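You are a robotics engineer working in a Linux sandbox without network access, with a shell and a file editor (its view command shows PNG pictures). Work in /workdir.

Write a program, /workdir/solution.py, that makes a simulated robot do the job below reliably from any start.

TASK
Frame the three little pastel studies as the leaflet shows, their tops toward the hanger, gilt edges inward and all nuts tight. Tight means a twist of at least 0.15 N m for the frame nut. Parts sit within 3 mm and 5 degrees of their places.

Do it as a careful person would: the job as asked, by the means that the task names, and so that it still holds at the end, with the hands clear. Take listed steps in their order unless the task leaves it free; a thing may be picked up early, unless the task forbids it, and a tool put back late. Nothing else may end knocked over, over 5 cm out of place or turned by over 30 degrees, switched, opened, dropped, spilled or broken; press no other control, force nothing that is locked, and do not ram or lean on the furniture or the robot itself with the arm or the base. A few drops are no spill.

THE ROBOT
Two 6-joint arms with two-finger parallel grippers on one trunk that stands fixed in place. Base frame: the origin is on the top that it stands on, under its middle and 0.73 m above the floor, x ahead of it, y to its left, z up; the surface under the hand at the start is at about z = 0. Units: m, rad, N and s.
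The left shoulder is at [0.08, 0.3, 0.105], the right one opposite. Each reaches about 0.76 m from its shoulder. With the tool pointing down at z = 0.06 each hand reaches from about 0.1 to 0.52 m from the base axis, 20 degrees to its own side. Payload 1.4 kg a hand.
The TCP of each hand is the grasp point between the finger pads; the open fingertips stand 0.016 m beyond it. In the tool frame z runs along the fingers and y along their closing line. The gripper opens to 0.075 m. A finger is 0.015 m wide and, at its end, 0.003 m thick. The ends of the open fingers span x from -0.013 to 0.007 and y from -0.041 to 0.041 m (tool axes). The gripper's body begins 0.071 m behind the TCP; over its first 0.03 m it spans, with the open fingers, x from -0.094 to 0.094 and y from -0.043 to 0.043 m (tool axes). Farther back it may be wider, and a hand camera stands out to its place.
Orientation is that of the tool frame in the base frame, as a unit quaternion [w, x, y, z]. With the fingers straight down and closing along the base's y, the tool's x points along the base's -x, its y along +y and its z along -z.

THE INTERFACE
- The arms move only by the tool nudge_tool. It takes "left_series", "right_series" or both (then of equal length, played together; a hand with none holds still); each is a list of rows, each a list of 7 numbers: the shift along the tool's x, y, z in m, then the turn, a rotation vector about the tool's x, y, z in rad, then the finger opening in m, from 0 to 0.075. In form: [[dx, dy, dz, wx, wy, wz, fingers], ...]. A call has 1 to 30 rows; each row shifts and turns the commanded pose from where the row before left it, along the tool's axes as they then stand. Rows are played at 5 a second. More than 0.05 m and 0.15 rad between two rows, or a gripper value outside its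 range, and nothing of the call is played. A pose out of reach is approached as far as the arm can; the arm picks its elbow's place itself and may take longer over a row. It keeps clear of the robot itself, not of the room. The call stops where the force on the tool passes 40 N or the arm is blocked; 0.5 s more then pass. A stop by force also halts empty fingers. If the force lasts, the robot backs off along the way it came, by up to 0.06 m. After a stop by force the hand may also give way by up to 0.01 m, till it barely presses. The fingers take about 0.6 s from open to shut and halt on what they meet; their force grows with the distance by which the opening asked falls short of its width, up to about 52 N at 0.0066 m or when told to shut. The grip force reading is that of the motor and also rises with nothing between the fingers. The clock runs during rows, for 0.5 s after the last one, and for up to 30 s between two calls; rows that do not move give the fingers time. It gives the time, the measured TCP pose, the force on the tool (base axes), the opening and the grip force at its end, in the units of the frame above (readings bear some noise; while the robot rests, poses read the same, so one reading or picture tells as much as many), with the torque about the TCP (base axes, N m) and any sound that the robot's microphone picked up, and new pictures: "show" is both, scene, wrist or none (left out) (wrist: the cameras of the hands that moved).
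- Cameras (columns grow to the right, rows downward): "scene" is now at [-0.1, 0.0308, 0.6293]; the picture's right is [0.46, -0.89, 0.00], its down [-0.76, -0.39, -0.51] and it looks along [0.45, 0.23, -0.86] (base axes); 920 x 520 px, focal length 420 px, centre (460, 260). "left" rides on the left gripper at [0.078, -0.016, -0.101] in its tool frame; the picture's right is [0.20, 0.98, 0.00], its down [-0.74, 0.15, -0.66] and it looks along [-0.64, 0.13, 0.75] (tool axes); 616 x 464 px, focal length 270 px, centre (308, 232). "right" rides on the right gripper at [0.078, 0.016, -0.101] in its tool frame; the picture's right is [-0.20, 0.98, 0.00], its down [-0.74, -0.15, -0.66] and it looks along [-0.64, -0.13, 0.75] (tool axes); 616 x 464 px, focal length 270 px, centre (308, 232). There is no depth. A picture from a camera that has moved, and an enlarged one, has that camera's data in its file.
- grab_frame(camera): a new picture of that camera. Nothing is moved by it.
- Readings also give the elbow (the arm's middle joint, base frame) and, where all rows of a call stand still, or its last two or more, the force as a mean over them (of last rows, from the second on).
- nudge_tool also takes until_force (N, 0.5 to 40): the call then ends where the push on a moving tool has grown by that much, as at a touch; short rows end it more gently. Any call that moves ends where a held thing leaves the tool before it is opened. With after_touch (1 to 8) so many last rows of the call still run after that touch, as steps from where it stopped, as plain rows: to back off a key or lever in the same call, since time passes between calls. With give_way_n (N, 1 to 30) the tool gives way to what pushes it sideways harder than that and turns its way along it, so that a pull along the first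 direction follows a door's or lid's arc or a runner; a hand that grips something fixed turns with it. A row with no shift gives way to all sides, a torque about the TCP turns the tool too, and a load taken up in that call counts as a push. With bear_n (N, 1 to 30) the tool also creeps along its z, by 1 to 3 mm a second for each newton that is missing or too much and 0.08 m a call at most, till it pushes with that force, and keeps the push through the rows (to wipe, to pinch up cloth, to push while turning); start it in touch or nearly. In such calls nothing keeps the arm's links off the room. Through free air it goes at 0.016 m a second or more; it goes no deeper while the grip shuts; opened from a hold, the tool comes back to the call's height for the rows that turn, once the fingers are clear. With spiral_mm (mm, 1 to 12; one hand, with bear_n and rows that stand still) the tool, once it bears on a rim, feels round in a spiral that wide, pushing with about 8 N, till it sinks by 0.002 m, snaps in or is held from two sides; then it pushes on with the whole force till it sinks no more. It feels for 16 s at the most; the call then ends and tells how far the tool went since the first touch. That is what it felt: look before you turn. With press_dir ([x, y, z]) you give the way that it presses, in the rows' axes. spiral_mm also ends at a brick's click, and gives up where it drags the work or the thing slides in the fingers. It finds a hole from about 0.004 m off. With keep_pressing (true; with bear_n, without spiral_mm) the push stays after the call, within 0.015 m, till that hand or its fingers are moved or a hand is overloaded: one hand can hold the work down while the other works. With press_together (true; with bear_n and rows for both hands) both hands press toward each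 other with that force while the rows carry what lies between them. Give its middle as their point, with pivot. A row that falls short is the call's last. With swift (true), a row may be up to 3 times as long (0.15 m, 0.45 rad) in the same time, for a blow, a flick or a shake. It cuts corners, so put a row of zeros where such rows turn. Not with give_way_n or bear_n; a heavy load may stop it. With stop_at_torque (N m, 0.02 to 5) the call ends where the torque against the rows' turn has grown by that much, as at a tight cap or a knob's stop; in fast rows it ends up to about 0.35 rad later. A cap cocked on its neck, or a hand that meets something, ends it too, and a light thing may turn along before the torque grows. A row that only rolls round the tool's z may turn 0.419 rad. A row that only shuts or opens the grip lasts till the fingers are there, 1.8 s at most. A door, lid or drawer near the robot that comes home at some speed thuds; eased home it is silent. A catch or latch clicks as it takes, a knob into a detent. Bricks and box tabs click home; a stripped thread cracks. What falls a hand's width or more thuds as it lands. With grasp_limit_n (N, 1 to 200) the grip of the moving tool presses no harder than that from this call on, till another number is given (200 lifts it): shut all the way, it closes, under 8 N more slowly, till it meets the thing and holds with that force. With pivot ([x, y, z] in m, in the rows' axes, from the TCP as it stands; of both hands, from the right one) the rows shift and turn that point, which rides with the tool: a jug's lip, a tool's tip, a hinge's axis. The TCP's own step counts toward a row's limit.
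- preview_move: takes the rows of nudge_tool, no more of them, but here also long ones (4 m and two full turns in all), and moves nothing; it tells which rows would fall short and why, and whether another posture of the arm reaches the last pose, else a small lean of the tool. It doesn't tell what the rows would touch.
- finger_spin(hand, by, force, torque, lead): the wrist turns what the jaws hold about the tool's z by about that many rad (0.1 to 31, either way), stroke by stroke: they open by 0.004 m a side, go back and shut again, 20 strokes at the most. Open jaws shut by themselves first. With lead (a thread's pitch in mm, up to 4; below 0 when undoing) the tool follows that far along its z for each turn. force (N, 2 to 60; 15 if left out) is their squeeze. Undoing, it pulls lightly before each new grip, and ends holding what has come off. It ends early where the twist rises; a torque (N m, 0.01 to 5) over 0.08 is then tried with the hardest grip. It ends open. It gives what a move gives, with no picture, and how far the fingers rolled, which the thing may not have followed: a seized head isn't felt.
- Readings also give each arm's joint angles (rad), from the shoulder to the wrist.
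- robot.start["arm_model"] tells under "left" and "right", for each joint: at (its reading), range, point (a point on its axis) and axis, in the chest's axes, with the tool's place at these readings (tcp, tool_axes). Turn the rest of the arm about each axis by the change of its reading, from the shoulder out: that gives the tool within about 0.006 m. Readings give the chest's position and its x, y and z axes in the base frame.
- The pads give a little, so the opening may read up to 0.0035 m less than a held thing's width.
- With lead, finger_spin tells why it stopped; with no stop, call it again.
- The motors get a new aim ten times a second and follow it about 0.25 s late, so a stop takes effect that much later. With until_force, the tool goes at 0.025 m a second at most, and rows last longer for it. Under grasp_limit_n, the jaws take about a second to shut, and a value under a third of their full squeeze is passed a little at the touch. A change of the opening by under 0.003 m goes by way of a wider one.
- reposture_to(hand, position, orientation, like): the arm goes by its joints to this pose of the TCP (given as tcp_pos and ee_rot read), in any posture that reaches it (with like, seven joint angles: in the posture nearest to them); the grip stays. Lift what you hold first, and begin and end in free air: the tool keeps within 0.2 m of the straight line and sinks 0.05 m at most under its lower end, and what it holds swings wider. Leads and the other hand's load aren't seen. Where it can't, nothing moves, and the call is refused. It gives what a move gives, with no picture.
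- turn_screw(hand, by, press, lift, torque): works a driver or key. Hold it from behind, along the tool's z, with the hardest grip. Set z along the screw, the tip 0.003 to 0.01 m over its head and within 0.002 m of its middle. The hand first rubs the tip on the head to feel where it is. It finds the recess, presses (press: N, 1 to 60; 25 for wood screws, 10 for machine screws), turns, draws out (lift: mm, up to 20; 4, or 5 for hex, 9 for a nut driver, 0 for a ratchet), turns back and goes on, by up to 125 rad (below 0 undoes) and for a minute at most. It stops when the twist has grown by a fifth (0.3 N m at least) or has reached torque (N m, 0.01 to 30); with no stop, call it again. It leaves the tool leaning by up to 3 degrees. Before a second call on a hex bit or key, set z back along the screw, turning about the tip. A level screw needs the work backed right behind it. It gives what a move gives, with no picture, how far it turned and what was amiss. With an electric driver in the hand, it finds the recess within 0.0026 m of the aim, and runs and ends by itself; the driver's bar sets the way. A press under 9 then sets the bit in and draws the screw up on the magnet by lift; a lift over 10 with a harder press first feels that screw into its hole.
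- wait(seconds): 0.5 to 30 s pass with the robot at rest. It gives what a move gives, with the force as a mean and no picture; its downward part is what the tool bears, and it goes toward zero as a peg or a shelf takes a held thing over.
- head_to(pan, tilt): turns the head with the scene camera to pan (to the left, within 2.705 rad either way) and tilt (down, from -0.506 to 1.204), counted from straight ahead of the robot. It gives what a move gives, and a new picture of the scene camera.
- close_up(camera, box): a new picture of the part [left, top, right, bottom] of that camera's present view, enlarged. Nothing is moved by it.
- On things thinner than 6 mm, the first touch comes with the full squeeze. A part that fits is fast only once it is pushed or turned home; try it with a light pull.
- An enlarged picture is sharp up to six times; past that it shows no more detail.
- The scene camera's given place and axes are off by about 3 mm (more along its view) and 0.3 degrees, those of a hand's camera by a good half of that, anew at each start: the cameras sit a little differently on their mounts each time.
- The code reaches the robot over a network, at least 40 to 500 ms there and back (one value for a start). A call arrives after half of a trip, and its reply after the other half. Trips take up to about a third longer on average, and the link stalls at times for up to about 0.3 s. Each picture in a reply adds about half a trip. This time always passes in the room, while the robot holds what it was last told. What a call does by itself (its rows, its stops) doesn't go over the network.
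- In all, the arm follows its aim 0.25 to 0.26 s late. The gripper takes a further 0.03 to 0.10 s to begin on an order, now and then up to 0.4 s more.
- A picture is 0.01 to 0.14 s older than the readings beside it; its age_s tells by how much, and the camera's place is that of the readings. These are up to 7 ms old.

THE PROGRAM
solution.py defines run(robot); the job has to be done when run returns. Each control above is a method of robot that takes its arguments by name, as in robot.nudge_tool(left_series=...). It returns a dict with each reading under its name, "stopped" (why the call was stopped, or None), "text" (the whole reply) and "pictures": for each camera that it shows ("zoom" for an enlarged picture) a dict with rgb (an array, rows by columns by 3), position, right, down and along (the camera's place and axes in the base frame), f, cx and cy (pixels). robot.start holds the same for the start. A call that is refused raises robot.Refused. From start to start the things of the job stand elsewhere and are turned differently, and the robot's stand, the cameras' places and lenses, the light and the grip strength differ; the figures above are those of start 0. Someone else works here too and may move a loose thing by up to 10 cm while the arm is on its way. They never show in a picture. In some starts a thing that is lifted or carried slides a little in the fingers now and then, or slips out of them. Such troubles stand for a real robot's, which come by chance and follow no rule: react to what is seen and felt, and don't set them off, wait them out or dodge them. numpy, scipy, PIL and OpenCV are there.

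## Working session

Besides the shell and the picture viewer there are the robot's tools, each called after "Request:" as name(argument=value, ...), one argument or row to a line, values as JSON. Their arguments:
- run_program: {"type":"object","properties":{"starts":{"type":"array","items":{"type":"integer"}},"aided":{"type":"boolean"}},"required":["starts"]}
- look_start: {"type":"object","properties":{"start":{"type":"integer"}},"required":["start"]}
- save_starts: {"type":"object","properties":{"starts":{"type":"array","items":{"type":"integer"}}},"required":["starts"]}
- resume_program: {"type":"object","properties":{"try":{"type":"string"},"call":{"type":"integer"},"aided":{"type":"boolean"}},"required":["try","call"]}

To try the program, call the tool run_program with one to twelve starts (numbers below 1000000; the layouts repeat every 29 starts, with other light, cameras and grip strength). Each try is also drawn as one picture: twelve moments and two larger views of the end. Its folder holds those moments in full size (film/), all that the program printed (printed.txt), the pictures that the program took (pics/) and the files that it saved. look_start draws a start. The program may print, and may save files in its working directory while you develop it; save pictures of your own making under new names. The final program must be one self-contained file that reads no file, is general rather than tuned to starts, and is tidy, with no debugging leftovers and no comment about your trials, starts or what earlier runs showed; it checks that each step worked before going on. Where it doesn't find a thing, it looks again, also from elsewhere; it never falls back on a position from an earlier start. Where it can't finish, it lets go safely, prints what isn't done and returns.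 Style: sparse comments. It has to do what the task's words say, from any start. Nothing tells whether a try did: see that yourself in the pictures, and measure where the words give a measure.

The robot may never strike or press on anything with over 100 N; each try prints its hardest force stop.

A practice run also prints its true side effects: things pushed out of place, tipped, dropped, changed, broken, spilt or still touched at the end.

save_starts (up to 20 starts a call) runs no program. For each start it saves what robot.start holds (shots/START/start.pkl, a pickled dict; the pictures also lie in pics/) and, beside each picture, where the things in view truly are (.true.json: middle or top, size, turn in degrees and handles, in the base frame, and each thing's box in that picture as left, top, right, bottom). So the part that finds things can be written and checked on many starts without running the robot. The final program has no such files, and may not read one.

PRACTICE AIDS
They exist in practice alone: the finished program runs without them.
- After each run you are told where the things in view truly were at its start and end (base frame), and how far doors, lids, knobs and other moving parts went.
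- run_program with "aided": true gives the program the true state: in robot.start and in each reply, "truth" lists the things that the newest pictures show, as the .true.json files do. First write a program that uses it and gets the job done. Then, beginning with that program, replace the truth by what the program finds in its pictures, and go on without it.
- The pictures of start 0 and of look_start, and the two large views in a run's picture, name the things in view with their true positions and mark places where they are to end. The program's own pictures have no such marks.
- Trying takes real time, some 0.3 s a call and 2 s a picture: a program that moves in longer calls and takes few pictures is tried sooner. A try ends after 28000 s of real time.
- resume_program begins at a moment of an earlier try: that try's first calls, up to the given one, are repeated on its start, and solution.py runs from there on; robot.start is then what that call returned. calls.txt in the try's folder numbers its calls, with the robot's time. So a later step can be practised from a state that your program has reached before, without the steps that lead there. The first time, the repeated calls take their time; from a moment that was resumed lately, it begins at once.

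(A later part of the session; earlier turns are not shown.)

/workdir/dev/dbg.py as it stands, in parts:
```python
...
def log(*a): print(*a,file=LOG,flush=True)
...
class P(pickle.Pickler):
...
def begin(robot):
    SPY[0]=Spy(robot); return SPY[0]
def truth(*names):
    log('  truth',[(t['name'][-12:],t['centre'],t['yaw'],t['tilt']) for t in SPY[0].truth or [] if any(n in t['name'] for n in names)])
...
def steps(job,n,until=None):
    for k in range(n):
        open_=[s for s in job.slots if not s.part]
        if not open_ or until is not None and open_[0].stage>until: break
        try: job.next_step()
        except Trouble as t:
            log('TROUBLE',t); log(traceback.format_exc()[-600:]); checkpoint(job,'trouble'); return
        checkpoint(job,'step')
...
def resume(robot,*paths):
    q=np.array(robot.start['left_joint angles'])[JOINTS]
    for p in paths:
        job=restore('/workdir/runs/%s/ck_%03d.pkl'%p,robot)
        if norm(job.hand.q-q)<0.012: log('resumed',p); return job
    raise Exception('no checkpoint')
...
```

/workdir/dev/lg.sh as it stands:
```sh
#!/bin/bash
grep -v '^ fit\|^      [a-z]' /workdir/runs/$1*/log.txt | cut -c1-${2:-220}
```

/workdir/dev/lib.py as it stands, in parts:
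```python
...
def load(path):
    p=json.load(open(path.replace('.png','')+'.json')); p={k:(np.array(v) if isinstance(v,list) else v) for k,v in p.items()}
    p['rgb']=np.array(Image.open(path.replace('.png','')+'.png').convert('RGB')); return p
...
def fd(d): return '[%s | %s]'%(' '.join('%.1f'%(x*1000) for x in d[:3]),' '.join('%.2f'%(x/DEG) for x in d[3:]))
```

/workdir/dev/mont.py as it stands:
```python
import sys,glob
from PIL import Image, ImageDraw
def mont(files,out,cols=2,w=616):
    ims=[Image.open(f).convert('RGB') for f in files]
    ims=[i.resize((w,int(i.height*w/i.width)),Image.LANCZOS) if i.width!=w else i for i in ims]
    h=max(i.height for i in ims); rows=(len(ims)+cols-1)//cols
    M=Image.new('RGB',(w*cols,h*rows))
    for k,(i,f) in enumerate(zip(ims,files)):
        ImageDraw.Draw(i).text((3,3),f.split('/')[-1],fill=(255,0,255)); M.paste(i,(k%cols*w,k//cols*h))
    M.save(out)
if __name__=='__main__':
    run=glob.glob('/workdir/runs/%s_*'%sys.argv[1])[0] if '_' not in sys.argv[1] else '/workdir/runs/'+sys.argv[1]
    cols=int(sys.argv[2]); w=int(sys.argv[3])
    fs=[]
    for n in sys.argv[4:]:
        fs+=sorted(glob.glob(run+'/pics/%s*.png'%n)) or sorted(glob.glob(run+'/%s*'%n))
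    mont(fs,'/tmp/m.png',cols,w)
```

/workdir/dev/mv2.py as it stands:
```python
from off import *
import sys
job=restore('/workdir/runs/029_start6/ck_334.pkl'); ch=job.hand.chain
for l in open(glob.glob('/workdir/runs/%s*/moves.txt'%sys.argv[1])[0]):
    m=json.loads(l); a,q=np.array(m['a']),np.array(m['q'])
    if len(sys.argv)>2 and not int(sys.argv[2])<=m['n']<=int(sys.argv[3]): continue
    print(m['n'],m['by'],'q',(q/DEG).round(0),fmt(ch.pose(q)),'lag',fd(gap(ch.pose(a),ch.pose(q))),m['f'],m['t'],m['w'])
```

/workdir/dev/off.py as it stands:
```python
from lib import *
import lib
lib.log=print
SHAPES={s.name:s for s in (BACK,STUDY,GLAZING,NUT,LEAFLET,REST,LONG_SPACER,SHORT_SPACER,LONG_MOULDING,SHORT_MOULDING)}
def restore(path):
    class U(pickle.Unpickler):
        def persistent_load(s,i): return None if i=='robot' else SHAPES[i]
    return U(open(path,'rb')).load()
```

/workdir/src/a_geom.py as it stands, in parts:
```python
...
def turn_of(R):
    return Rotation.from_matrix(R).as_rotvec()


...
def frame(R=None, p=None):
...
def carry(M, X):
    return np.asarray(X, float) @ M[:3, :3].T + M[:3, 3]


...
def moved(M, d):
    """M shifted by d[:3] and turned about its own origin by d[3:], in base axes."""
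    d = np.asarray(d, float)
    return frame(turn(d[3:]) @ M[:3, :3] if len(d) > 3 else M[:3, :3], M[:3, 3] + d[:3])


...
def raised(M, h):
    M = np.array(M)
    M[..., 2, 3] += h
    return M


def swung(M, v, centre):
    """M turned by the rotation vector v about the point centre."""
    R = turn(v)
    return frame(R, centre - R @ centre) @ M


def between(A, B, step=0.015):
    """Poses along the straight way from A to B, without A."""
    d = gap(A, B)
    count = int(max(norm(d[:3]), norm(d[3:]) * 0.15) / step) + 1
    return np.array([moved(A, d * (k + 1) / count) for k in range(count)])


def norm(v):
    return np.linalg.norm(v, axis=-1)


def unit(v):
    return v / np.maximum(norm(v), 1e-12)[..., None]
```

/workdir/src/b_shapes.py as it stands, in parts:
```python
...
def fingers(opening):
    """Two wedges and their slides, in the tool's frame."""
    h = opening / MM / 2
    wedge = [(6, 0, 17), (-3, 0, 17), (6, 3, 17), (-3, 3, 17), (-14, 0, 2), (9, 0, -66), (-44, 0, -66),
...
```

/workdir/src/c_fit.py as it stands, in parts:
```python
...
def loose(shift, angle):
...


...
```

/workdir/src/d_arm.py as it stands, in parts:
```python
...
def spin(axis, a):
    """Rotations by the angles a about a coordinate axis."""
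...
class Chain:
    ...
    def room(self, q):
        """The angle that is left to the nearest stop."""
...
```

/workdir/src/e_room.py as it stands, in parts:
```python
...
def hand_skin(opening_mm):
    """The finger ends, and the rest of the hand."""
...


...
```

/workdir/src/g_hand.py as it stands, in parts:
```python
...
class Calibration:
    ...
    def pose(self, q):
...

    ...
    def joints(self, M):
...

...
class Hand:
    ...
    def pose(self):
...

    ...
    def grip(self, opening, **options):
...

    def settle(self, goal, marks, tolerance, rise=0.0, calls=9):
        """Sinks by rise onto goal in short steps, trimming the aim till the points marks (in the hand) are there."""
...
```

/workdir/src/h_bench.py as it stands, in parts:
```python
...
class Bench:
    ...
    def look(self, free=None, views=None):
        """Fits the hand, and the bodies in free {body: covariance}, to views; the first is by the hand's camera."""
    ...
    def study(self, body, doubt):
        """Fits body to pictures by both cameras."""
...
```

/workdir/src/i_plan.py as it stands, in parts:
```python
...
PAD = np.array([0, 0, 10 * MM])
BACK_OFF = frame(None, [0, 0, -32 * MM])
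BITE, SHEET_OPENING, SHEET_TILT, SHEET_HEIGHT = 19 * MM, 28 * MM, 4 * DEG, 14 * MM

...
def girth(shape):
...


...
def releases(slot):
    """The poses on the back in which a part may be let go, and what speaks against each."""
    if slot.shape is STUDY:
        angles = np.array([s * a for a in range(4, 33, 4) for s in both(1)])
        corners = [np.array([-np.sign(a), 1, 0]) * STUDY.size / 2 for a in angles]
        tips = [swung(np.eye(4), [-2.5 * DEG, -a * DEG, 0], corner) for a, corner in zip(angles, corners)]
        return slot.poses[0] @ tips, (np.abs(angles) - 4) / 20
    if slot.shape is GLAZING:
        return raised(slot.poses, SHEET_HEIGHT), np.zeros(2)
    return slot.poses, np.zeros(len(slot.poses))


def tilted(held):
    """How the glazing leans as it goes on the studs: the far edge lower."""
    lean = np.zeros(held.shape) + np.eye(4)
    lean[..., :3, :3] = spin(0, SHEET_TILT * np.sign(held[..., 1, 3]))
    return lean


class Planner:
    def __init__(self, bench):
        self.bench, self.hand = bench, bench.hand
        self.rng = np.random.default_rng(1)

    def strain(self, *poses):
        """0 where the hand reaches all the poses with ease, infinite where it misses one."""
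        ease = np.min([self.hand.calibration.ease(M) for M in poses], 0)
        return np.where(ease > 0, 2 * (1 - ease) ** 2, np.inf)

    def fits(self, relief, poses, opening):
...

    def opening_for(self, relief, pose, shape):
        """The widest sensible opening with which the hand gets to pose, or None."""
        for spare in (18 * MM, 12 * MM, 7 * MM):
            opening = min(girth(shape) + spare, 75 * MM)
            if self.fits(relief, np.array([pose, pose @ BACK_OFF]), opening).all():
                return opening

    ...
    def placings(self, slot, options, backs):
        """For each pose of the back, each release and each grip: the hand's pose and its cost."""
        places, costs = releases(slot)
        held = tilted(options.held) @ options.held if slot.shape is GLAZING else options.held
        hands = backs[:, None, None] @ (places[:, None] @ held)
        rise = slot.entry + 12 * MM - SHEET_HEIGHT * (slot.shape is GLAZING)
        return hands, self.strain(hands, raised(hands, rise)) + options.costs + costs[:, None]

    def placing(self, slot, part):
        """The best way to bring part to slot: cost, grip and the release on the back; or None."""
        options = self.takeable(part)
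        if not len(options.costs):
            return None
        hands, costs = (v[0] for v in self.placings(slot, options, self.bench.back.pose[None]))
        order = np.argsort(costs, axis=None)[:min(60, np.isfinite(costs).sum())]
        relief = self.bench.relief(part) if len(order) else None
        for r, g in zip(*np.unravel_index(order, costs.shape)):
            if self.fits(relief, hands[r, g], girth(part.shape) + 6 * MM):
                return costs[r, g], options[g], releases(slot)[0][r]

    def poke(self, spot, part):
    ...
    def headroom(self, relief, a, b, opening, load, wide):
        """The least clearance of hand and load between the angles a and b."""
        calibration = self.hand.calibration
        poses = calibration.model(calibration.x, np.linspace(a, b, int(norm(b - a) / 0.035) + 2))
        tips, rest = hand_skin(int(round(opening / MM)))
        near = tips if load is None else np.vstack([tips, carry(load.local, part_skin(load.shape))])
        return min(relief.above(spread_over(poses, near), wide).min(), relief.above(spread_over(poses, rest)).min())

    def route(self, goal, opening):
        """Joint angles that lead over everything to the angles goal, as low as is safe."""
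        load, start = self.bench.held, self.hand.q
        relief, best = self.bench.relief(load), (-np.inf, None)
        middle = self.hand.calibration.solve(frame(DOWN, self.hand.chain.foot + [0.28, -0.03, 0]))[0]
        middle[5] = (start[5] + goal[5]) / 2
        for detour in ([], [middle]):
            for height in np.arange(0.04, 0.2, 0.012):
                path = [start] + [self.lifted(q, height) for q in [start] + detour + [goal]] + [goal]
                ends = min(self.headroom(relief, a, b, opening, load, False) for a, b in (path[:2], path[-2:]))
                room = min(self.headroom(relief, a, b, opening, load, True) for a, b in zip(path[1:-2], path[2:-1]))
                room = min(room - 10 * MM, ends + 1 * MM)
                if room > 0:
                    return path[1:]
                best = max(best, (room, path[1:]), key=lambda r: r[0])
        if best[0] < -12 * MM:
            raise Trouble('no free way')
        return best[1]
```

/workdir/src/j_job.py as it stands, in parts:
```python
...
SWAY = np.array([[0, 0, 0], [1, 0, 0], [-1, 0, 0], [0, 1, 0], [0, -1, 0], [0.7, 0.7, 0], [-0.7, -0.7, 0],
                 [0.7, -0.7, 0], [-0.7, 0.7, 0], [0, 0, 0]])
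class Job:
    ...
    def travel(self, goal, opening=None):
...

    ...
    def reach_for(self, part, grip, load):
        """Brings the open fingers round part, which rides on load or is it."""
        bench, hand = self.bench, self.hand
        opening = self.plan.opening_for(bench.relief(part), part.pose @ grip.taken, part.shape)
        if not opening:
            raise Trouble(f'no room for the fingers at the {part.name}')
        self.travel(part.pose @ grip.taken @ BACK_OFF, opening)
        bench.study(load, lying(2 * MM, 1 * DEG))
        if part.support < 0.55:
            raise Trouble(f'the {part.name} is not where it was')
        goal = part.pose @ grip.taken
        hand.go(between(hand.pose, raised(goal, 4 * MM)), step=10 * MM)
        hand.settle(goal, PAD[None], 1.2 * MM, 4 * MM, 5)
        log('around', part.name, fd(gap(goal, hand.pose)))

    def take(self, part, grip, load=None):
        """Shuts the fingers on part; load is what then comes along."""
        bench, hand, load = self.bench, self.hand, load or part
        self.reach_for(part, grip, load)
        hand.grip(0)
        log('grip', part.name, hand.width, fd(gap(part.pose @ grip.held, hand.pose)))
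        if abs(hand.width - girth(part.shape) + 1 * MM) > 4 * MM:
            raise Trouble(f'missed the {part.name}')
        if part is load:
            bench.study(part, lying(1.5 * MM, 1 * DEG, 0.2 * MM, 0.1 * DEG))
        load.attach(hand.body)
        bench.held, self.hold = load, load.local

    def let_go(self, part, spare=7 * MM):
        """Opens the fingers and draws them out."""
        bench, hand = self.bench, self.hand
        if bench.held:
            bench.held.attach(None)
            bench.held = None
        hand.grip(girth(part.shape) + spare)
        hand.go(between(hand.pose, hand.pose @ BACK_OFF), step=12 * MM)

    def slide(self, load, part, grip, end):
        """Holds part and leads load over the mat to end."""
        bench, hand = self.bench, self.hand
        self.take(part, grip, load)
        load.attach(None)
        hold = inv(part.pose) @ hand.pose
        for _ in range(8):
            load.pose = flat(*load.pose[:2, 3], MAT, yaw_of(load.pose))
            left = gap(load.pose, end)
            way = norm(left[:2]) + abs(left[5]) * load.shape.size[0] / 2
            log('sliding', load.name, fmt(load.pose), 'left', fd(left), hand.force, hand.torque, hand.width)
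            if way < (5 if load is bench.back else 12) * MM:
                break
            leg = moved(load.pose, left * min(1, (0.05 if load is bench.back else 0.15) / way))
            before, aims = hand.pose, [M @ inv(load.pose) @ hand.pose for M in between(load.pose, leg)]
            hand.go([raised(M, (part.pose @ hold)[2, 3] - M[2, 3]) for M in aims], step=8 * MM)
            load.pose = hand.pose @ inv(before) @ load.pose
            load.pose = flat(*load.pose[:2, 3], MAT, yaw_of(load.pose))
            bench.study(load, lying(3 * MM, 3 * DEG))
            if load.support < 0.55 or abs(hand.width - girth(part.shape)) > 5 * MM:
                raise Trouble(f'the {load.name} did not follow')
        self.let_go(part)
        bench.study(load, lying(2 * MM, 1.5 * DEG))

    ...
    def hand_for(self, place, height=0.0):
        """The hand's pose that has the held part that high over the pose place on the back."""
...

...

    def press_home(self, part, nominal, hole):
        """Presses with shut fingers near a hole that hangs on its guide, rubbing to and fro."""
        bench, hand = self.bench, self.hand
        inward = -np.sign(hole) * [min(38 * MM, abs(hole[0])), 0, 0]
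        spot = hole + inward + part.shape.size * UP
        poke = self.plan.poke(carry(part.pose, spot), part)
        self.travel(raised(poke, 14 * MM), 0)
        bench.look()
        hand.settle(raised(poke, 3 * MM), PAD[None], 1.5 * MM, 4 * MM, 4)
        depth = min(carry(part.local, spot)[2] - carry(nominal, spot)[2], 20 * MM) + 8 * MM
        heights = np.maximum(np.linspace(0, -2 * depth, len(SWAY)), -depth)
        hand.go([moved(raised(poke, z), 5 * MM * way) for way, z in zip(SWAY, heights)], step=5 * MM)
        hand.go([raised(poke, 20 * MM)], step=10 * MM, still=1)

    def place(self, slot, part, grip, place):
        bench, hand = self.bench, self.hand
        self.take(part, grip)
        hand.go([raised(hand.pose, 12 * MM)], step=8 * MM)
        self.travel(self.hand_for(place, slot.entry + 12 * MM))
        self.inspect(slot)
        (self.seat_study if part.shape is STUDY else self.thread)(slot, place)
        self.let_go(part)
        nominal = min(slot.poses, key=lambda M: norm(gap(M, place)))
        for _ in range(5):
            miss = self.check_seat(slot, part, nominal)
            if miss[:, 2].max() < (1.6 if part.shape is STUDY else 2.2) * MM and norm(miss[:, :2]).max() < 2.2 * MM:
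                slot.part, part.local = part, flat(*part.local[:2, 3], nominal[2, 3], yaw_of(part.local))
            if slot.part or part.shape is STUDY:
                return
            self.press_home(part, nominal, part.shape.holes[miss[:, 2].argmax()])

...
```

```bash
cd /workdir; python3 - <<'E'
p='src/i_plan.py'; s=open(p).read()
s=s.replace("BITE, SHEET_OPENING, SHEET_TILT, SHEET_HEIGHT = 19 * MM, 28 * MM, 4 * DEG, 14 * MM","BITE, SHEET_OPENING, SHEET_TILT = 18 * MM, 28 * MM, 4 * DEG")
s=s.replace('''    if slot.shape is GLAZING:
        return raised(slot.poses, SHEET_HEIGHT), np.zeros(2)
''','')
old=s[s.index("def tilted(held):"):s.index("class Planner:")]
s=s.replace(old,'''def tipped(held, angle, reach):
    """The glazing in its own frame, with the side of the hand at held lifted about a line that far beyond its middle."""
    side = np.sign(held[1, 3])
    return swung(np.eye(4), [side * angle, 0, 0], np.array([0, -side * reach, 0]))


def leaning(shape, held):
    """How a part goes on the studs: the glazing with its far edge first."""
    return tipped(held, SHEET_TILT, shape.holes[:, 1].max()) if shape is GLAZING else np.eye(4)


''')
s=s.replace('''        held = tilted(options.held) @ options.held if slot.shape is GLAZING else options.held
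        hands = backs[:, None, None] @ (places[:, None] @ held)
        rise = slot.entry + 12 * MM - SHEET_HEIGHT * (slot.shape is GLAZING)
        return hands, self.strain(hands, raised(hands, rise)) + options.costs + costs[:, None]
''','''        hands = backs[:, None, None] @ (places[:, None] @ [leaning(slot.shape, M) @ M for M in options.held])
        return hands, self.strain(hands, raised(hands, slot.entry + 12 * MM)) + options.costs + costs[:, None]
''')
s=s.replace('''            if self.fits(relief, hands[r, g], girth(part.shape) + 6 * MM):
                return costs[r, g], options[g], releases(slot)[0][r]
''','''            if self.fits(relief, raised(hands[r, g], 8 * MM * (part.shape is GLAZING)), girth(part.shape) + 6 * MM):
                return costs[r, g], options[g], releases(slot)[0][r] @ leaning(part.shape, options.held[g])
''')
s=s.replace('''        for spare in (18 * MM, 12 * MM, 7 * MM):
            opening = min(girth(shape) + spare, 75 * MM)
''','''        for spare in (18 * MM, 12 * MM, 7 * MM):
            opening = SHEET_OPENING if shape is GLAZING else min(girth(shape) + spare, 75 * MM)
''')
s=s.replace('''        tips, rest = hand_skin(int(round(opening / MM)))
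        near = tips if load''','''        if wide:
            poses[:, 2, 3] -= 0.035 * norm(poses[:, :2, 3] - self.hand.chain.foot[:2]) ** 2  # the arm trails when lifting
        tips, rest = hand_skin(int(round(opening / MM)))
        near = tips if load''')
s=s.replace("np.arange(0.04, 0.2, 0.012)","np.arange(0.04, 0.22, 0.012)")
open(p,'w').write(s)

p='src/j_job.py'; s=open(p).read()
s=s.replace('''        goal = part.pose @ grip.taken
        hand.go(between(hand.pose, raised(goal, 4 * MM)), step=10 * MM)
        hand.settle(goal, PAD[None], 1.2 * MM, 4 * MM, 5)
        log('around', part.name, fd(gap(goal, hand.pose)))
''','''        goal = part.pose @ grip.taken
        if part.shape is GLAZING:
            hand.settle(goal @ BACK_OFF, PAD[None], 1.5 * MM, 0, 4)
            hand.go(between(hand.pose, goal), step=8 * MM)
            hand.settle(goal, PAD[None], 1.5 * MM, 0, 3)
        else:
            hand.go(between(hand.pose, raised(goal, 4 * MM)), step=10 * MM)
            hand.settle(goal, PAD[None], 1.2 * MM, 4 * MM, 5)
        log('around', part.name, fd(gap(goal, hand.pose)))

    def scoop(self, sheet, grip):
        """Lifts the glazing's edge on the lower finger till it lies along the fingers."""
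        hand = self.hand
        angle = 0.6 * norm(turn_of(grip.taken[:3, :3] @ grip.held[:3, :3].T))
        goal = sheet.pose @ tipped(grip.held, angle, REST.size[1] / 2) @ grip.held
        hand.go(between(hand.pose, raised(goal, 8 * MM)), step=6 * MM)
        hand.settle(goal, PAD[None], 3 * MM, 0, 3)
        log('scooped', fd(gap(goal, hand.pose))); truth('glaz')
''')
s=s.replace('''        hand.grip(0)
        log('grip', part.name''','''        if part.shape is GLAZING:
            self.scoop(part, grip)
        hand.grip(0)
        log('grip', part.name''')
s=s.replace('''        if part is load:
            bench.study''','''        if part.shape is GLAZING:
            part.pose = hand.pose @ inv(grip.held)
        elif part is load:
            bench.study''')
s=s.replace('''        self.travel(self.hand_for(place, slot.entry + 12 * MM))
''','''        self.travel(self.hand_for(place, slot.entry + 12 * MM))
        if part.shape is GLAZING:
            bench.study(part, loose(3 * MM, 1.2 * DEG))
            self.hold = part.local
''')
s=s.replace('''        hand.go(between(hand.pose, hand.pose @ BACK_OFF), step=12 * MM)
''','''        away = hand.pose @ BACK_OFF
        if part.shape is GLAZING:
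            # Sinking on the way out lowers the sheet's edge with the wedge of the lower finger.
            away = raised(swung(away, 3 * DEG * unit(np.cross(UP, away[:3, 2])), away[:3, 3]), -7 * MM)
        hand.go(between(hand.pose, away), step=12 * MM)
''')
old=s[s.index("    def press_home("):s.index("    def place(")]
s=s.replace(old,'''    def press_home(self, part, hole):
        """Rubs a part to and fro with shut fingers, near a hole that hangs on its guide."""
        bench, hand = self.bench, self.hand
        spot = hole - np.sign(hole) * [min(45 * MM, abs(hole[0])), 0, 0] + part.shape.size * UP
        poke = self.plan.poke(carry(part.pose, spot), part)
        self.travel(raised(poke, 14 * MM), 0)
        bench.look()
        hand.settle(raised(poke, 3 * MM), PAD[None], 1.5 * MM, 4 * MM, 4)
        strokes = SWAY * [14 * MM, min(14 * MM, part.shape.size[1] / 2), 0] @ part.pose[:3, :3].T
        hand.go([moved(raised(poke, -7 * MM), stroke) for stroke in strokes], step=5 * MM)
        hand.go([raised(poke, 25 * MM)], step=10 * MM, still=1)

''')
s=s.replace("self.press_home(part, nominal, part.shape.holes","self.press_home(part, part.shape.holes")
s=s.replace('''        for _ in range(8):
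            load.pose = flat''','''        last = np.inf
        for _ in range(10):
            load.pose = flat''')
s=s.replace('''            if way < (5 if load is bench.back else 12) * MM:
                break
''','''            if way < (5 if load is bench.back else 12) * MM or way > last - 1 * MM:
                break
            last = way
''')
open(p,'w').write(s)
E
cat > solution.py <<'E'
import sys; sys.path.insert(0,'/workdir/dev')
from dbg import *
def run(robot):
    robot=begin(robot); job=resume(robot,('025_start6',322))
    steps(job,10,5)
E
sed -i 's/^        if norm(job.hand.q-q)<0.012: log(.resumed.,p); return job/        if norm(job.hand.q-q)<0.012: log("resumed",p); return job/' dev/dbg.py
```

```text
(no output)
```

Request:
resume_program(
  try="025_start6",
  call=322,
  aided=true,
)

```text
start 6: the program ran to its end; ended at 650 s after 192 calls; force stops 0; side effects: none; picture: runs/033_start6/film.png
truly, at the start (base frame, m): frame back middle [0.519, 0.138, 0.039], turned 178.0 degrees; little hill study middle [0.412, 0.295, 0.017], turned 178.0 degrees; little birch study middle [0.568, 0.289, 0.017], turned 178.0 degrees; little pear study middle [0.49, 0.292, 0.017], turned 178.0 degrees; long spacer middle [0.755, 0.298, 0.018], turned 178.0 degrees; short spacer middle [0.224, 0.08, 0.018], turned -92.0 degrees; long moulding middle [0.339, 0.141, 0.016], turned -92.0 degrees; short moulding middle [0.231, 0.25, 0.016], turned -92.0 degrees; long spacer middle [0.753, 0.25, 0.018], turned 178.0 degrees; short spacer middle [0.169, 0.082, 0.018], turned -92.0 degrees; long moulding middle [0.283, 0.143, 0.016], turned -92.0 degrees; short moulding middle [0.176, 0.252, 0.016], turned -92.0 degrees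; glazing sheet middle [0.765, 0.025, 0.036], turned -92.0 degrees; frame nut middle [0.766, 0.2, 0.016], turned 178.0 degrees; frame nut middle [0.706, 0.202, 0.016], turned 178.0 degrees; frame nut middle [0.345, 0.316, 0.016], turned 178.0 degrees
truly, at the end (base frame, m): frame back middle [0.388, 0.168, 0.039], turned -124.0 degrees; little hill study middle [0.42, 0.235, 0.026], turned -124.0 degrees; little birch study middle [0.378, 0.174, 0.026], turned -124.0 degrees; little pear study middle [0.337, 0.114, 0.026], turned -124.0 degrees; long spacer middle [0.435, 0.136, 0.03], turned -124.0 degrees; short spacer middle [0.449, 0.278, 0.03], turned -34.0 degrees; long moulding middle [0.435, 0.136, 0.049], turned 56.0 degrees; short moulding middle [0.309, 0.07, 0.049], turned -34.0 degrees; long spacer middle [0.322, 0.213, 0.03], turned -124.0 degrees; short spacer middle [0.308, 0.07, 0.03], turned -34.0 degrees; long moulding middle [0.321, 0.212, 0.049], turned -124.0 degrees; short moulding middle [0.176, 0.252, 0.016], turned -92.0 degrees; glazing sheet middle [0.379, 0.175, 0.041], turned -124.0 degrees; frame nut middle [0.766, 0.2, 0.016], turned 178.0 degrees; frame nut middle [0.706, 0.202, 0.016], turned 178.0 degrees; frame nut middle [0.345, 0.316, 0.016], turned 178.0 degrees
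```

```bash
cd /workdir; dev/lg.sh 033 170
```

```text
resumed ('025_start6', 322)
PLAN place glazing 1.592586388069842 [-0.3 75.7 5.8 | yaw 142.58 lean 122.61] [0.0 -0.2 34.7 | yaw 0.00 lean 4.00]
around glazing [-1.4 0.4 -0.4 | 0.08 -0.12 0.16]
scooped [0.2 -0.6 -5.0 | 0.02 0.33 0.14]
  truth [('lazing sheet', [0.771, 0.024, 0.043], -92.0, 13)]
grip glazing 0.0026 [8.9 -1.3 36.8 | 0.80 20.51 0.11]
lined up [[-0.5, -0.8, -0.4], [-0.3, -0.6, -0.4], [-0.0, -1.2, -0.1], [0.2, -1.0, -0.0]]
lined up [[-1.6, -1.1, 0.6], [-1.3, -0.8, 0.3], [-1.0, -1.6, 0.9], [-0.8, -1.3, 0.6]]
   read [[0.3, 0.7, -7.6], [0.3, 0.7, -7.5], [0.3, 0.7, -8.3], [0.3, 0.7, -8.2]]
   seen [[0.3, -0.1, -7.3], [0.4, 0.1, -7.3], [0.5, -0.2, -7.7], [0.6, -0.1, -7.8]]
  truth [('lazing sheet', [0.516, 0.174, 0.067], -132.0, 4)]
down [[0.2, 0.1, 4.5], [-0.1, -0.4, 5.9], [-0.9, 1.0, 1.2], [-1.2, 0.5, 2.6]] [ 0.1 -1.  -2.4]
down [[-1.4, -0.2, -3.1], [-0.9, 0.4, -3.3], [-0.3, -1.2, -3.8], [0.2, -0.6, -4.0]] [-1.4 -0.2  0.4]
SEATED? glazing [[0.9, 0.4, 0.4], [0.8, 0.4, 0.5], [0.9, 0.6, 0.3], [0.8, 0.6, 0.4]] 0.89 116
  truth [('lazing sheet', [0.515, 0.176, 0.041], -131.0, 0)]
CHECKPOINT 368 step t=0 pics 14
PLAN place long moulding 0.48902797683007093 [15.1 0.0 20.3 | yaw 0.00 lean 170.00] [0.0 68.0 33.0 | yaw 180.00 lean 0.00]
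around long moulding [-0.7 0.2 -0.5 | -0.22 -0.06 -0.13]
grip long moulding 0.0274 [-0.6 0.4 -1.1 | 0.08 0.02 -0.15]
lined up [[-0.9, 2.2, -2.0], [-0.1, 1.4, -2.8]]
   read [[0.7, -0.3, -2.6], [1.0, -0.5, -3.5]]
   read [[0.7, -0.3, -5.8], [0.9, -0.5, -6.7]]
   seen [[0.8, 0.5, -5.0], [1.2, 0.1, -6.0]]
  truth [('ong moulding', [0.339, 0.141, 0.016], -92.0, 0), ('ong moulding', [0.465, 0.219, 0.071], -131.0, 1)]
down [[-0.2, -0.1, 3.9], [-0.4, 0.1, 6.0]] [-0.8 -0.5 -0.9]
down [[0.1, -0.2, -1.0], [-0.1, -0.0, 0.1]] [ 0.8 -0.1  2.4]
SEATED? long moulding [[-0.0, 0.7, 0.4], [-0.0, 0.2, -0.0]] 0.95 237
  truth [('ong moulding', [0.339, 0.141, 0.016], -92.0, 0), ('ong moulding', [0.463, 0.219, 0.049], -131.0, 0)]
CHECKPOINT 404 step t=0 pics 26
PLAN place long moulding 1.7885551293246125 [-18.3 0.0 19.2 | yaw 180.00 lean 150.00] [0.0 -68.0 33.0 | yaw 0.00 lean 0.00]
around long moulding [-0.2 1.2 0.9 | -0.30 -0.11 -0.02]
grip long moulding 0.0274 [-0.5 1.2 0.2 | -0.30 0.12 -0.13]
slip? [0.4 -0.3 -1.4 | 0.13 0.14 0.13] 0.7871508847943978 0.7955021936934539
slip? [0.4 -0.3 -1.4 | 0.18 0.22 0.14] 0.8333074292809212 0.8447199131080861
lined up [[0.6, 0.5, 0.6], [0.7, 0.4, 0.9]]
   read [[0.2, -0.3, -9.9], [0.2, -0.2, -10.3]]
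slip? [0.8 -0.4 -1.1 | 0.19 0.66 0.08] 0.7543093015103522 0.7658414967670929
   seen [[1.2, 0.1, -10.1], [0.7, 0.5, -11.2]]
  truth [('ong moulding', [0.566, 0.129, 0.066], 48.0, 1), ('ong moulding', [0.463, 0.219, 0.049], -131.0, 0)]
down [[-0.9, -0.1, 6.7], [-0.7, -0.4, 5.5]] [-9.1  8.2 -0.9]
down [[-0.0, 1.2, -1.7], [0.4, 0.7, 0.5]] [-3.8  2.6  0. ]
SEATED? long moulding [[-0.1, 1.3, 1.7], [-0.1, 1.2, 6.0]] 0.86 203
  truth [('ong moulding', [0.566, 0.129, 0.049], 48.0, 0), ('ong moulding', [0.464, 0.219, 0.049], -131.0, 0)]
SEATED? long moulding [[-0.2, -0.1, -0.0], [-0.2, 0.5, -0.1]] 0.93 469
  truth [('ong moulding', [0.565, 0.129, 0.049], 49.0, 0), ('ong moulding', [0.464, 0.219, 0.049], -131.0, 0)]
CHECKPOINT 450 step t=0 pics 41
PLAN place short moulding 0.16000000000000003 [-1.7 0.0 20.8 | yaw 0.00 lean 170.00] [-125.0 0.0 33.0 | yaw -90.00 lean 0.00]
around short moulding [0.3 -0.3 0.1 | -0.51 -0.03 -0.32]
grip short moulding 0.027 [-0.0 -0.2 -0.2 | -0.19 0.14 -0.25]
slip? [0.0 -0.0 0.0 | 0.00 0.08 0.01] 0.8238262972714168 0.8238745306938066
lined up [[0.2, 0.1, -1.8], [0.2, 0.1, -1.6]]
   read [[-0.0, -0.6, -7.3], [0.1, -0.5, -6.7]]
slip? [0.1 -0.0 -0.0 | -0.04 0.17 0.02] 0.717408900757194 0.7168440279821883
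   seen [[-0.1, -0.2, -6.9], [0.0, -0.0, -6.9]]
  truth [('ort moulding', [0.432, 0.081, 0.063], -41.0, 0), ('ort moulding', [0.176, 0.252, 0.016], -92.0, 0)]
down [[0.3, 0.4, 0.1], [0.4, 0.5, 0.7]] [-1.3  0.1 -0.8]
SEATED? short moulding [[-0.2, 0.9, -0.2], [-0.3, 0.9, 0.6]] 0.72 258
  truth [('ort moulding', [0.432, 0.081, 0.049], -41.0, 0), ('ort moulding', [0.176, 0.252, 0.016], -92.0, 0)]
CHECKPOINT 478 step t=0 pics 53
PLAN shift [516.3 179.4 9.0 | yaw 48.69 lean 0.02] [371.2 179.1 9.0 | yaw 55.32 lean 0.02] long moulding [-0.0 68.5 33.0 | yaw -179.89 lean 0.00] [41.7 -0.0 20.5 | yaw 18
around long moulding [-0.8 0.4 1.6 | -0.40 -0.09 -0.22]
grip long moulding 0.0274 [-0.3 0.1 0.1 | -0.42 -0.10 0.07]
sliding back [516.2 179.4 9.0 | yaw 48.63 lean 0.00] left [-144.9 -0.2 0.0 | 0.01 -0.01 6.68] [-1.8  1.3 -0.4] [-0.07 -0.05  0.  ] 0.0274
sliding back [498.7 180.5 9.0 | yaw 52.07 lean 0.00] left [-127.5 -1.3 0.0 | 0.01 -0.01 3.24] [ 6.6 -0.5  1.5] [-0.1   0.21  0.  ] 0.0274
sliding back [475.8 180.1 9.0 | yaw 54.33 lean 0.00] left [-104.6 -1.0 0.0 | 0.01 -0.01 0.99] [10.4 -0.8  2.3] [-0.14  0.17 -0.2 ] 0.0274
sliding back [446.3 179.9 9.0 | yaw 55.84 lean 0.00] left [-75.1 -0.8 0.0 | 0.01 -0.01 -0.52] [4.7 0.2 1.5] [-0.04  0.2  -0.09] 0.0274
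sliding back [412.6 178.9 9.0 | yaw 56.53 lean 0.00] left [-41.3 0.2 0.0 | 0.01 -0.01 -1.21] [ 5.6 -2.2  0.2] [ 0.07  0.14 -0.04] 0.0274
sliding back [382.9 178.7 9.0 | yaw 56.56 lean 0.00] left [-11.6 0.4 0.0 | 0.01 -0.01 -1.24] [ 1.4 -0.4 -0.9] [ 0.05  0.22 -0.01] 0.0274
sliding back [380.2 179.2 9.0 | yaw 56.19 lean 0.00] left [-9.0 -0.1 0.0 | 0.01 -0.01 -0.87] [ 0.4 -0.9  0.2] [0.24 0.54 0.11] 0.0274
sliding back [380.4 179.3 9.0 | yaw 56.15 lean 0.00] left [-9.1 -0.1 0.0 | 0.01 -0.01 -0.84] [ 6.  -0.7  1.6] [ 0.31  0.61 -0.01] 0.0274
CHECKPOINT 510 step t=0 pics 71
PLAN place short moulding 0.7349525376381321 [13.3 -0.0 20.0 | yaw 0.00 lean 180.00] [125.0 0.0 33.0 | yaw 90.00 lean 0.00]
   #514 nudge_tool stopped= None left hand out of reach, approached as far as the arm can: row 1 (row 1: the arm would meet the robot's body; short by 0.006 m and 0.0 rad
TROUBLE the arm stopped: out of reach
)
    ~~~~~~~~~~~~~~^^^^^^^^^^^^^^^^^^
  File "/workdir/src/j_job.py", line 48, in reach_for
    hand.go(between(hand.pose, raised(goal, 4 * MM)), step=10 * MM)
    ~~~~~~~^^^^^^^^^^^^^^^^^^^^^^^^^^^^^^^^^^^^^^^^^^^^^^^^^^^^^^^^
  File "/workdir/src/g_hand.py", line 139, in go
    self.must([self.calibration.joints(M) + self.trim for M in poses], opening, **options)
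    ~~~~~~~~~^^^^^^^^^^^^^^^^^^^^^^^^^^^^^^^^^^^^^^^^^^^^^^^^^^^^^^^^^^^^^^^^^^^^^^^^^^^^^
  File "/workdir/src/g_hand.py", line 136, in must
    raise Trouble(f'the arm stopped: {stop}')
lib.Trouble: the arm stopped: out of reach

CHECKPOINT 514 trouble t=650 pics 73
```

```bash
cd /workdir; grep -n 'out of reach' runs/033*/log.txt | cut -c1-600; cd dev; python3 mv2.py 033 505 520; cd ..; ls runs/033*/f51*; ls runs/033*/film
```

```text
394:   #514 nudge_tool stopped= None left hand out of reach, approached as far as the arm can: row 1 (row 1: the arm would meet the robot's body; short by 0.006 m and 0.0 rad)
395:TROUBLE the arm stopped: out of reach
406:lib.Trouble: the arm stopped: out of reach
507 grip/let_go q [ 30. -26. 138.  40. 102.  84.] [286.5 162.8 86.1 | yaw -66.62 lean 149.97] lag [4.8 0.2 2.7 | -0.77 -0.82 0.40] [0.6, -1.4, 0.0] [0.02, -0.02, 0.03] 0.0354
508 go/let_go q [ 32. -28. 133.  48. 103.  86.] [275.0 161.1 113.2 | yaw -67.87 lean 150.21] lag [-0.3 0.4 -1.7 | -0.48 0.11 -0.17] [2.4, -0.4, 0.2] [-0.01, -0.07, 0.0] 0.0354
511 travel/reach_for q [ 11. -45. 145.  71.  91.  97.] [177.4 235.0 71.4 | yaw -95.50 lean 171.04] lag [0.8 1.6 -0.3 | 0.00 -0.26 -0.77] [-0.6, -0.1, 0.4] [0.05, 0.03, -0.02] 0.0462
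514 go/reach_for q [ 11. -45. 145.  71.  91.  96.] [177.1 235.4 71.0 | yaw -96.72 lean 171.11] lag [0.0 0.0 0.0 | 0.00 0.00 0.00] [1.0, -1.1, 0.8] [0.02, 0.0, -0.01] 0.0462
runs/033_start6/f510_0.jpg
runs/033_start6/f510_1.jpg
runs/033_start6/f513_0.jpg
runs/033_start6/f513_1.jpg
00_380s.png
01_401s.png
02_423s.png
03_449s.png
04_473s.png
05_500s.png
06_500s.png
07_527s.png
08_554s.png
09_587s.png
10_619s.png
11_650s.png
```

```bash
cd /workdir; python3 dev/mont.py 033 2 800 film/11 f513_0 f513_1 f510_1
```

```text
(no output)
```

View /tmp/m.png

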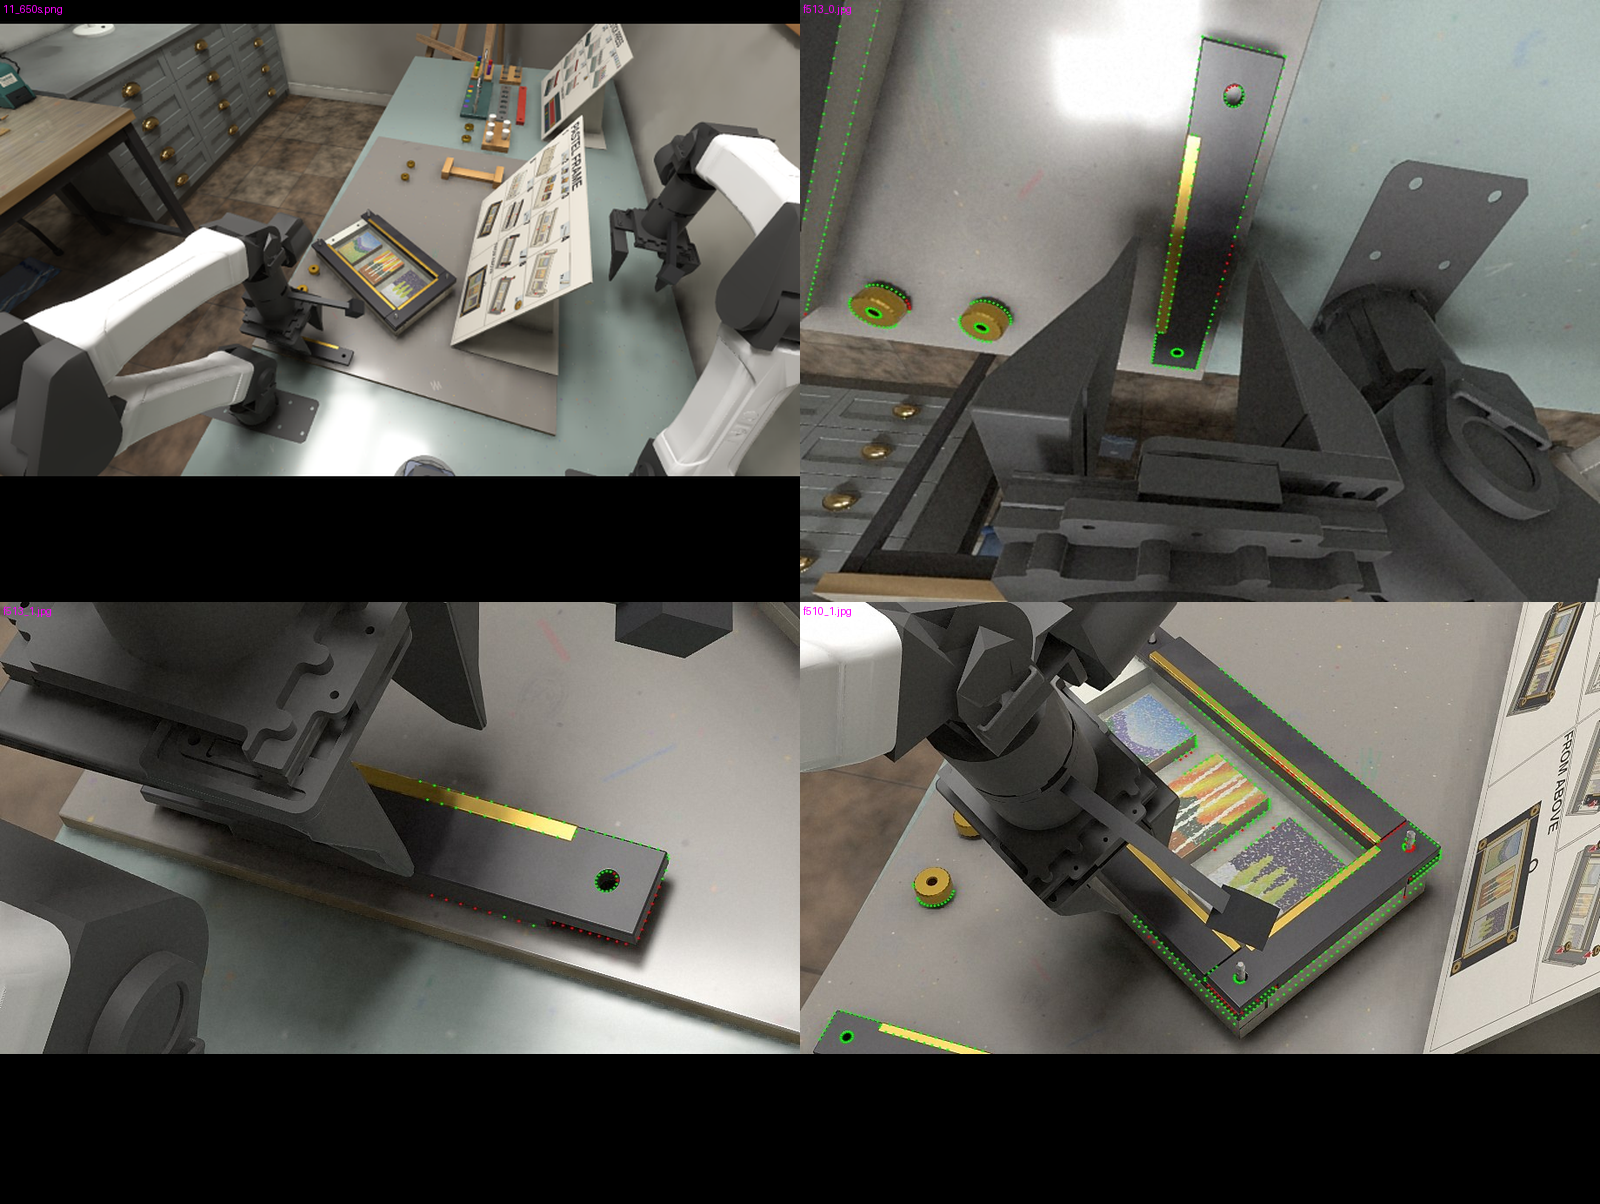

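```bash
cd /workdir; cat > solution.py <<'E'
import sys; sys.path.insert(0,'/workdir/dev')
from dbg import *
def run(robot):
    raw=robot
    robot=begin(robot); job=resume(robot,('033_start6',514))
    bench,hand,plan=job.bench,job.hand,job.plan; ch=hand.chain
    def row(A,B):
        M=inv(A)@B; return np.r_[M[:3,3],turn_of(M[:3,:3]),hand.opening].round(4).tolist()
    hand.go([moved(hand.pose,[0.12,-0.05,0.06])])
    rng=np.random.default_rng(0); out=[]; t0=time.time()
    while len(out)<1200 and time.time()-t0<420:
        r=rng.uniform(0.05,0.2); a=rng.uniform(-70,10)*DEG
        R=spin(2,a+rng.uniform(-115,115)*DEG)@spin(1,rng.uniform(-45,45)*DEG)@spin(0,rng.uniform(-12,12)*DEG)@DOWN
        M=frame(R,ch.foot*[1,1,0]+[r*np.cos(a),r*np.sin(a),rng.uniform(0.01,0.09)])
        q,s=ch.joints(M)
        if ch.room(q)<2*DEG: continue
        hand.opening=rng.choice([0.028,0.046])
        qs=np.linspace(hand.aim,q,4); P=[hand.command]+list(ch.pose(qs[1:]))
        rep=raw.preview_move(left_series=[row(A,B) for A,B in zip(P,P[1:])])
        out.append((q,hand.opening,rep['text']))
        if len(out)<8: print(rep['text'])
    pickle.dump(out,open('prev.pkl','wb')); print(len(out))
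E
```

```text
(no output)
```

Request:
resume_program(
  try="033_start6",
  call=514,
  aided=true,
)

```text
start 6: the program ran to its end; ended at 730 s after 1201 calls; force stops 0; side effects: none; picture: runs/034_start6/film.png
truly, at the start (base frame, m): frame back middle [0.519, 0.138, 0.039], turned 178.0 degrees; little hill study middle [0.412, 0.295, 0.017], turned 178.0 degrees; little birch study middle [0.568, 0.289, 0.017], turned 178.0 degrees; little pear study middle [0.49, 0.292, 0.017], turned 178.0 degrees; long spacer middle [0.755, 0.298, 0.018], turned 178.0 degrees; short spacer middle [0.224, 0.08, 0.018], turned -92.0 degrees; long moulding middle [0.339, 0.141, 0.016], turned -92.0 degrees; short moulding middle [0.231, 0.25, 0.016], turned -92.0 degrees; long spacer middle [0.753, 0.25, 0.018], turned 178.0 degrees; short spacer middle [0.169, 0.082, 0.018], turned -92.0 degrees; long moulding middle [0.283, 0.143, 0.016], turned -92.0 degrees; short moulding middle [0.176, 0.252, 0.016], turned -92.0 degrees; glazing sheet middle [0.765, 0.025, 0.036], turned -92.0 degrees; frame nut middle [0.766, 0.2, 0.016], turned 178.0 degrees; frame nut middle [0.706, 0.202, 0.016], turned 178.0 degrees; frame nut middle [0.345, 0.316, 0.016], turned 178.0 degrees
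truly, at the end (base frame, m): frame back middle [0.388, 0.168, 0.039], turned -124.0 degrees; little hill study middle [0.42, 0.235, 0.026], turned -124.0 degrees; little birch study middle [0.378, 0.174, 0.026], turned -124.0 degrees; little pear study middle [0.337, 0.114, 0.026], turned -124.0 degrees; long spacer middle [0.435, 0.136, 0.03], turned -124.0 degrees; short spacer middle [0.449, 0.278, 0.03], turned -34.0 degrees; long moulding middle [0.435, 0.136, 0.049], turned 56.0 degrees; short moulding middle [0.309, 0.07, 0.049], turned -34.0 degrees; long spacer middle [0.322, 0.213, 0.03], turned -124.0 degrees; short spacer middle [0.308, 0.07, 0.03], turned -34.0 degrees; long moulding middle [0.321, 0.212, 0.049], turned -124.0 degrees; short moulding middle [0.176, 0.252, 0.016], turned -92.0 degrees; glazing sheet middle [0.379, 0.175, 0.041], turned -124.0 degrees; frame nut middle [0.766, 0.2, 0.016], turned 178.0 degrees; frame nut middle [0.706, 0.202, 0.016], turned 178.0 degrees; frame nut middle [0.345, 0.316, 0.016], turned 178.0 degrees
every row is in reach
left hand would fall short: row 3 (row 3: the arm would meet the robot's body; short by 0.054 m and 0.873 rad; no clear posture reaches the last pose from here)
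left hand would fall short: row 2, 3 (row 2: the arm would meet the robot's body; short by 0.006 m and 0.122 rad; no clear posture reaches the last pose from here)
every row is in reach
left hand would fall short: row 3 (row 3: the arm would meet the robot's body; short by 0.026 m and 0.227 rad; no clear posture reaches the last pose from here; it does with the tool turned by [0.384, 0.332, 0.105] rad about the base axes)
left hand would fall short: row 3 (row 3: the arm would meet the robot's body; short by 0.034 m and 0.628 rad; no clear posture reaches the last pose from here; it does with the tool turned by [-0.105, 0.227, 0.035] rad about the base axes)
every row is in reach
1200
```

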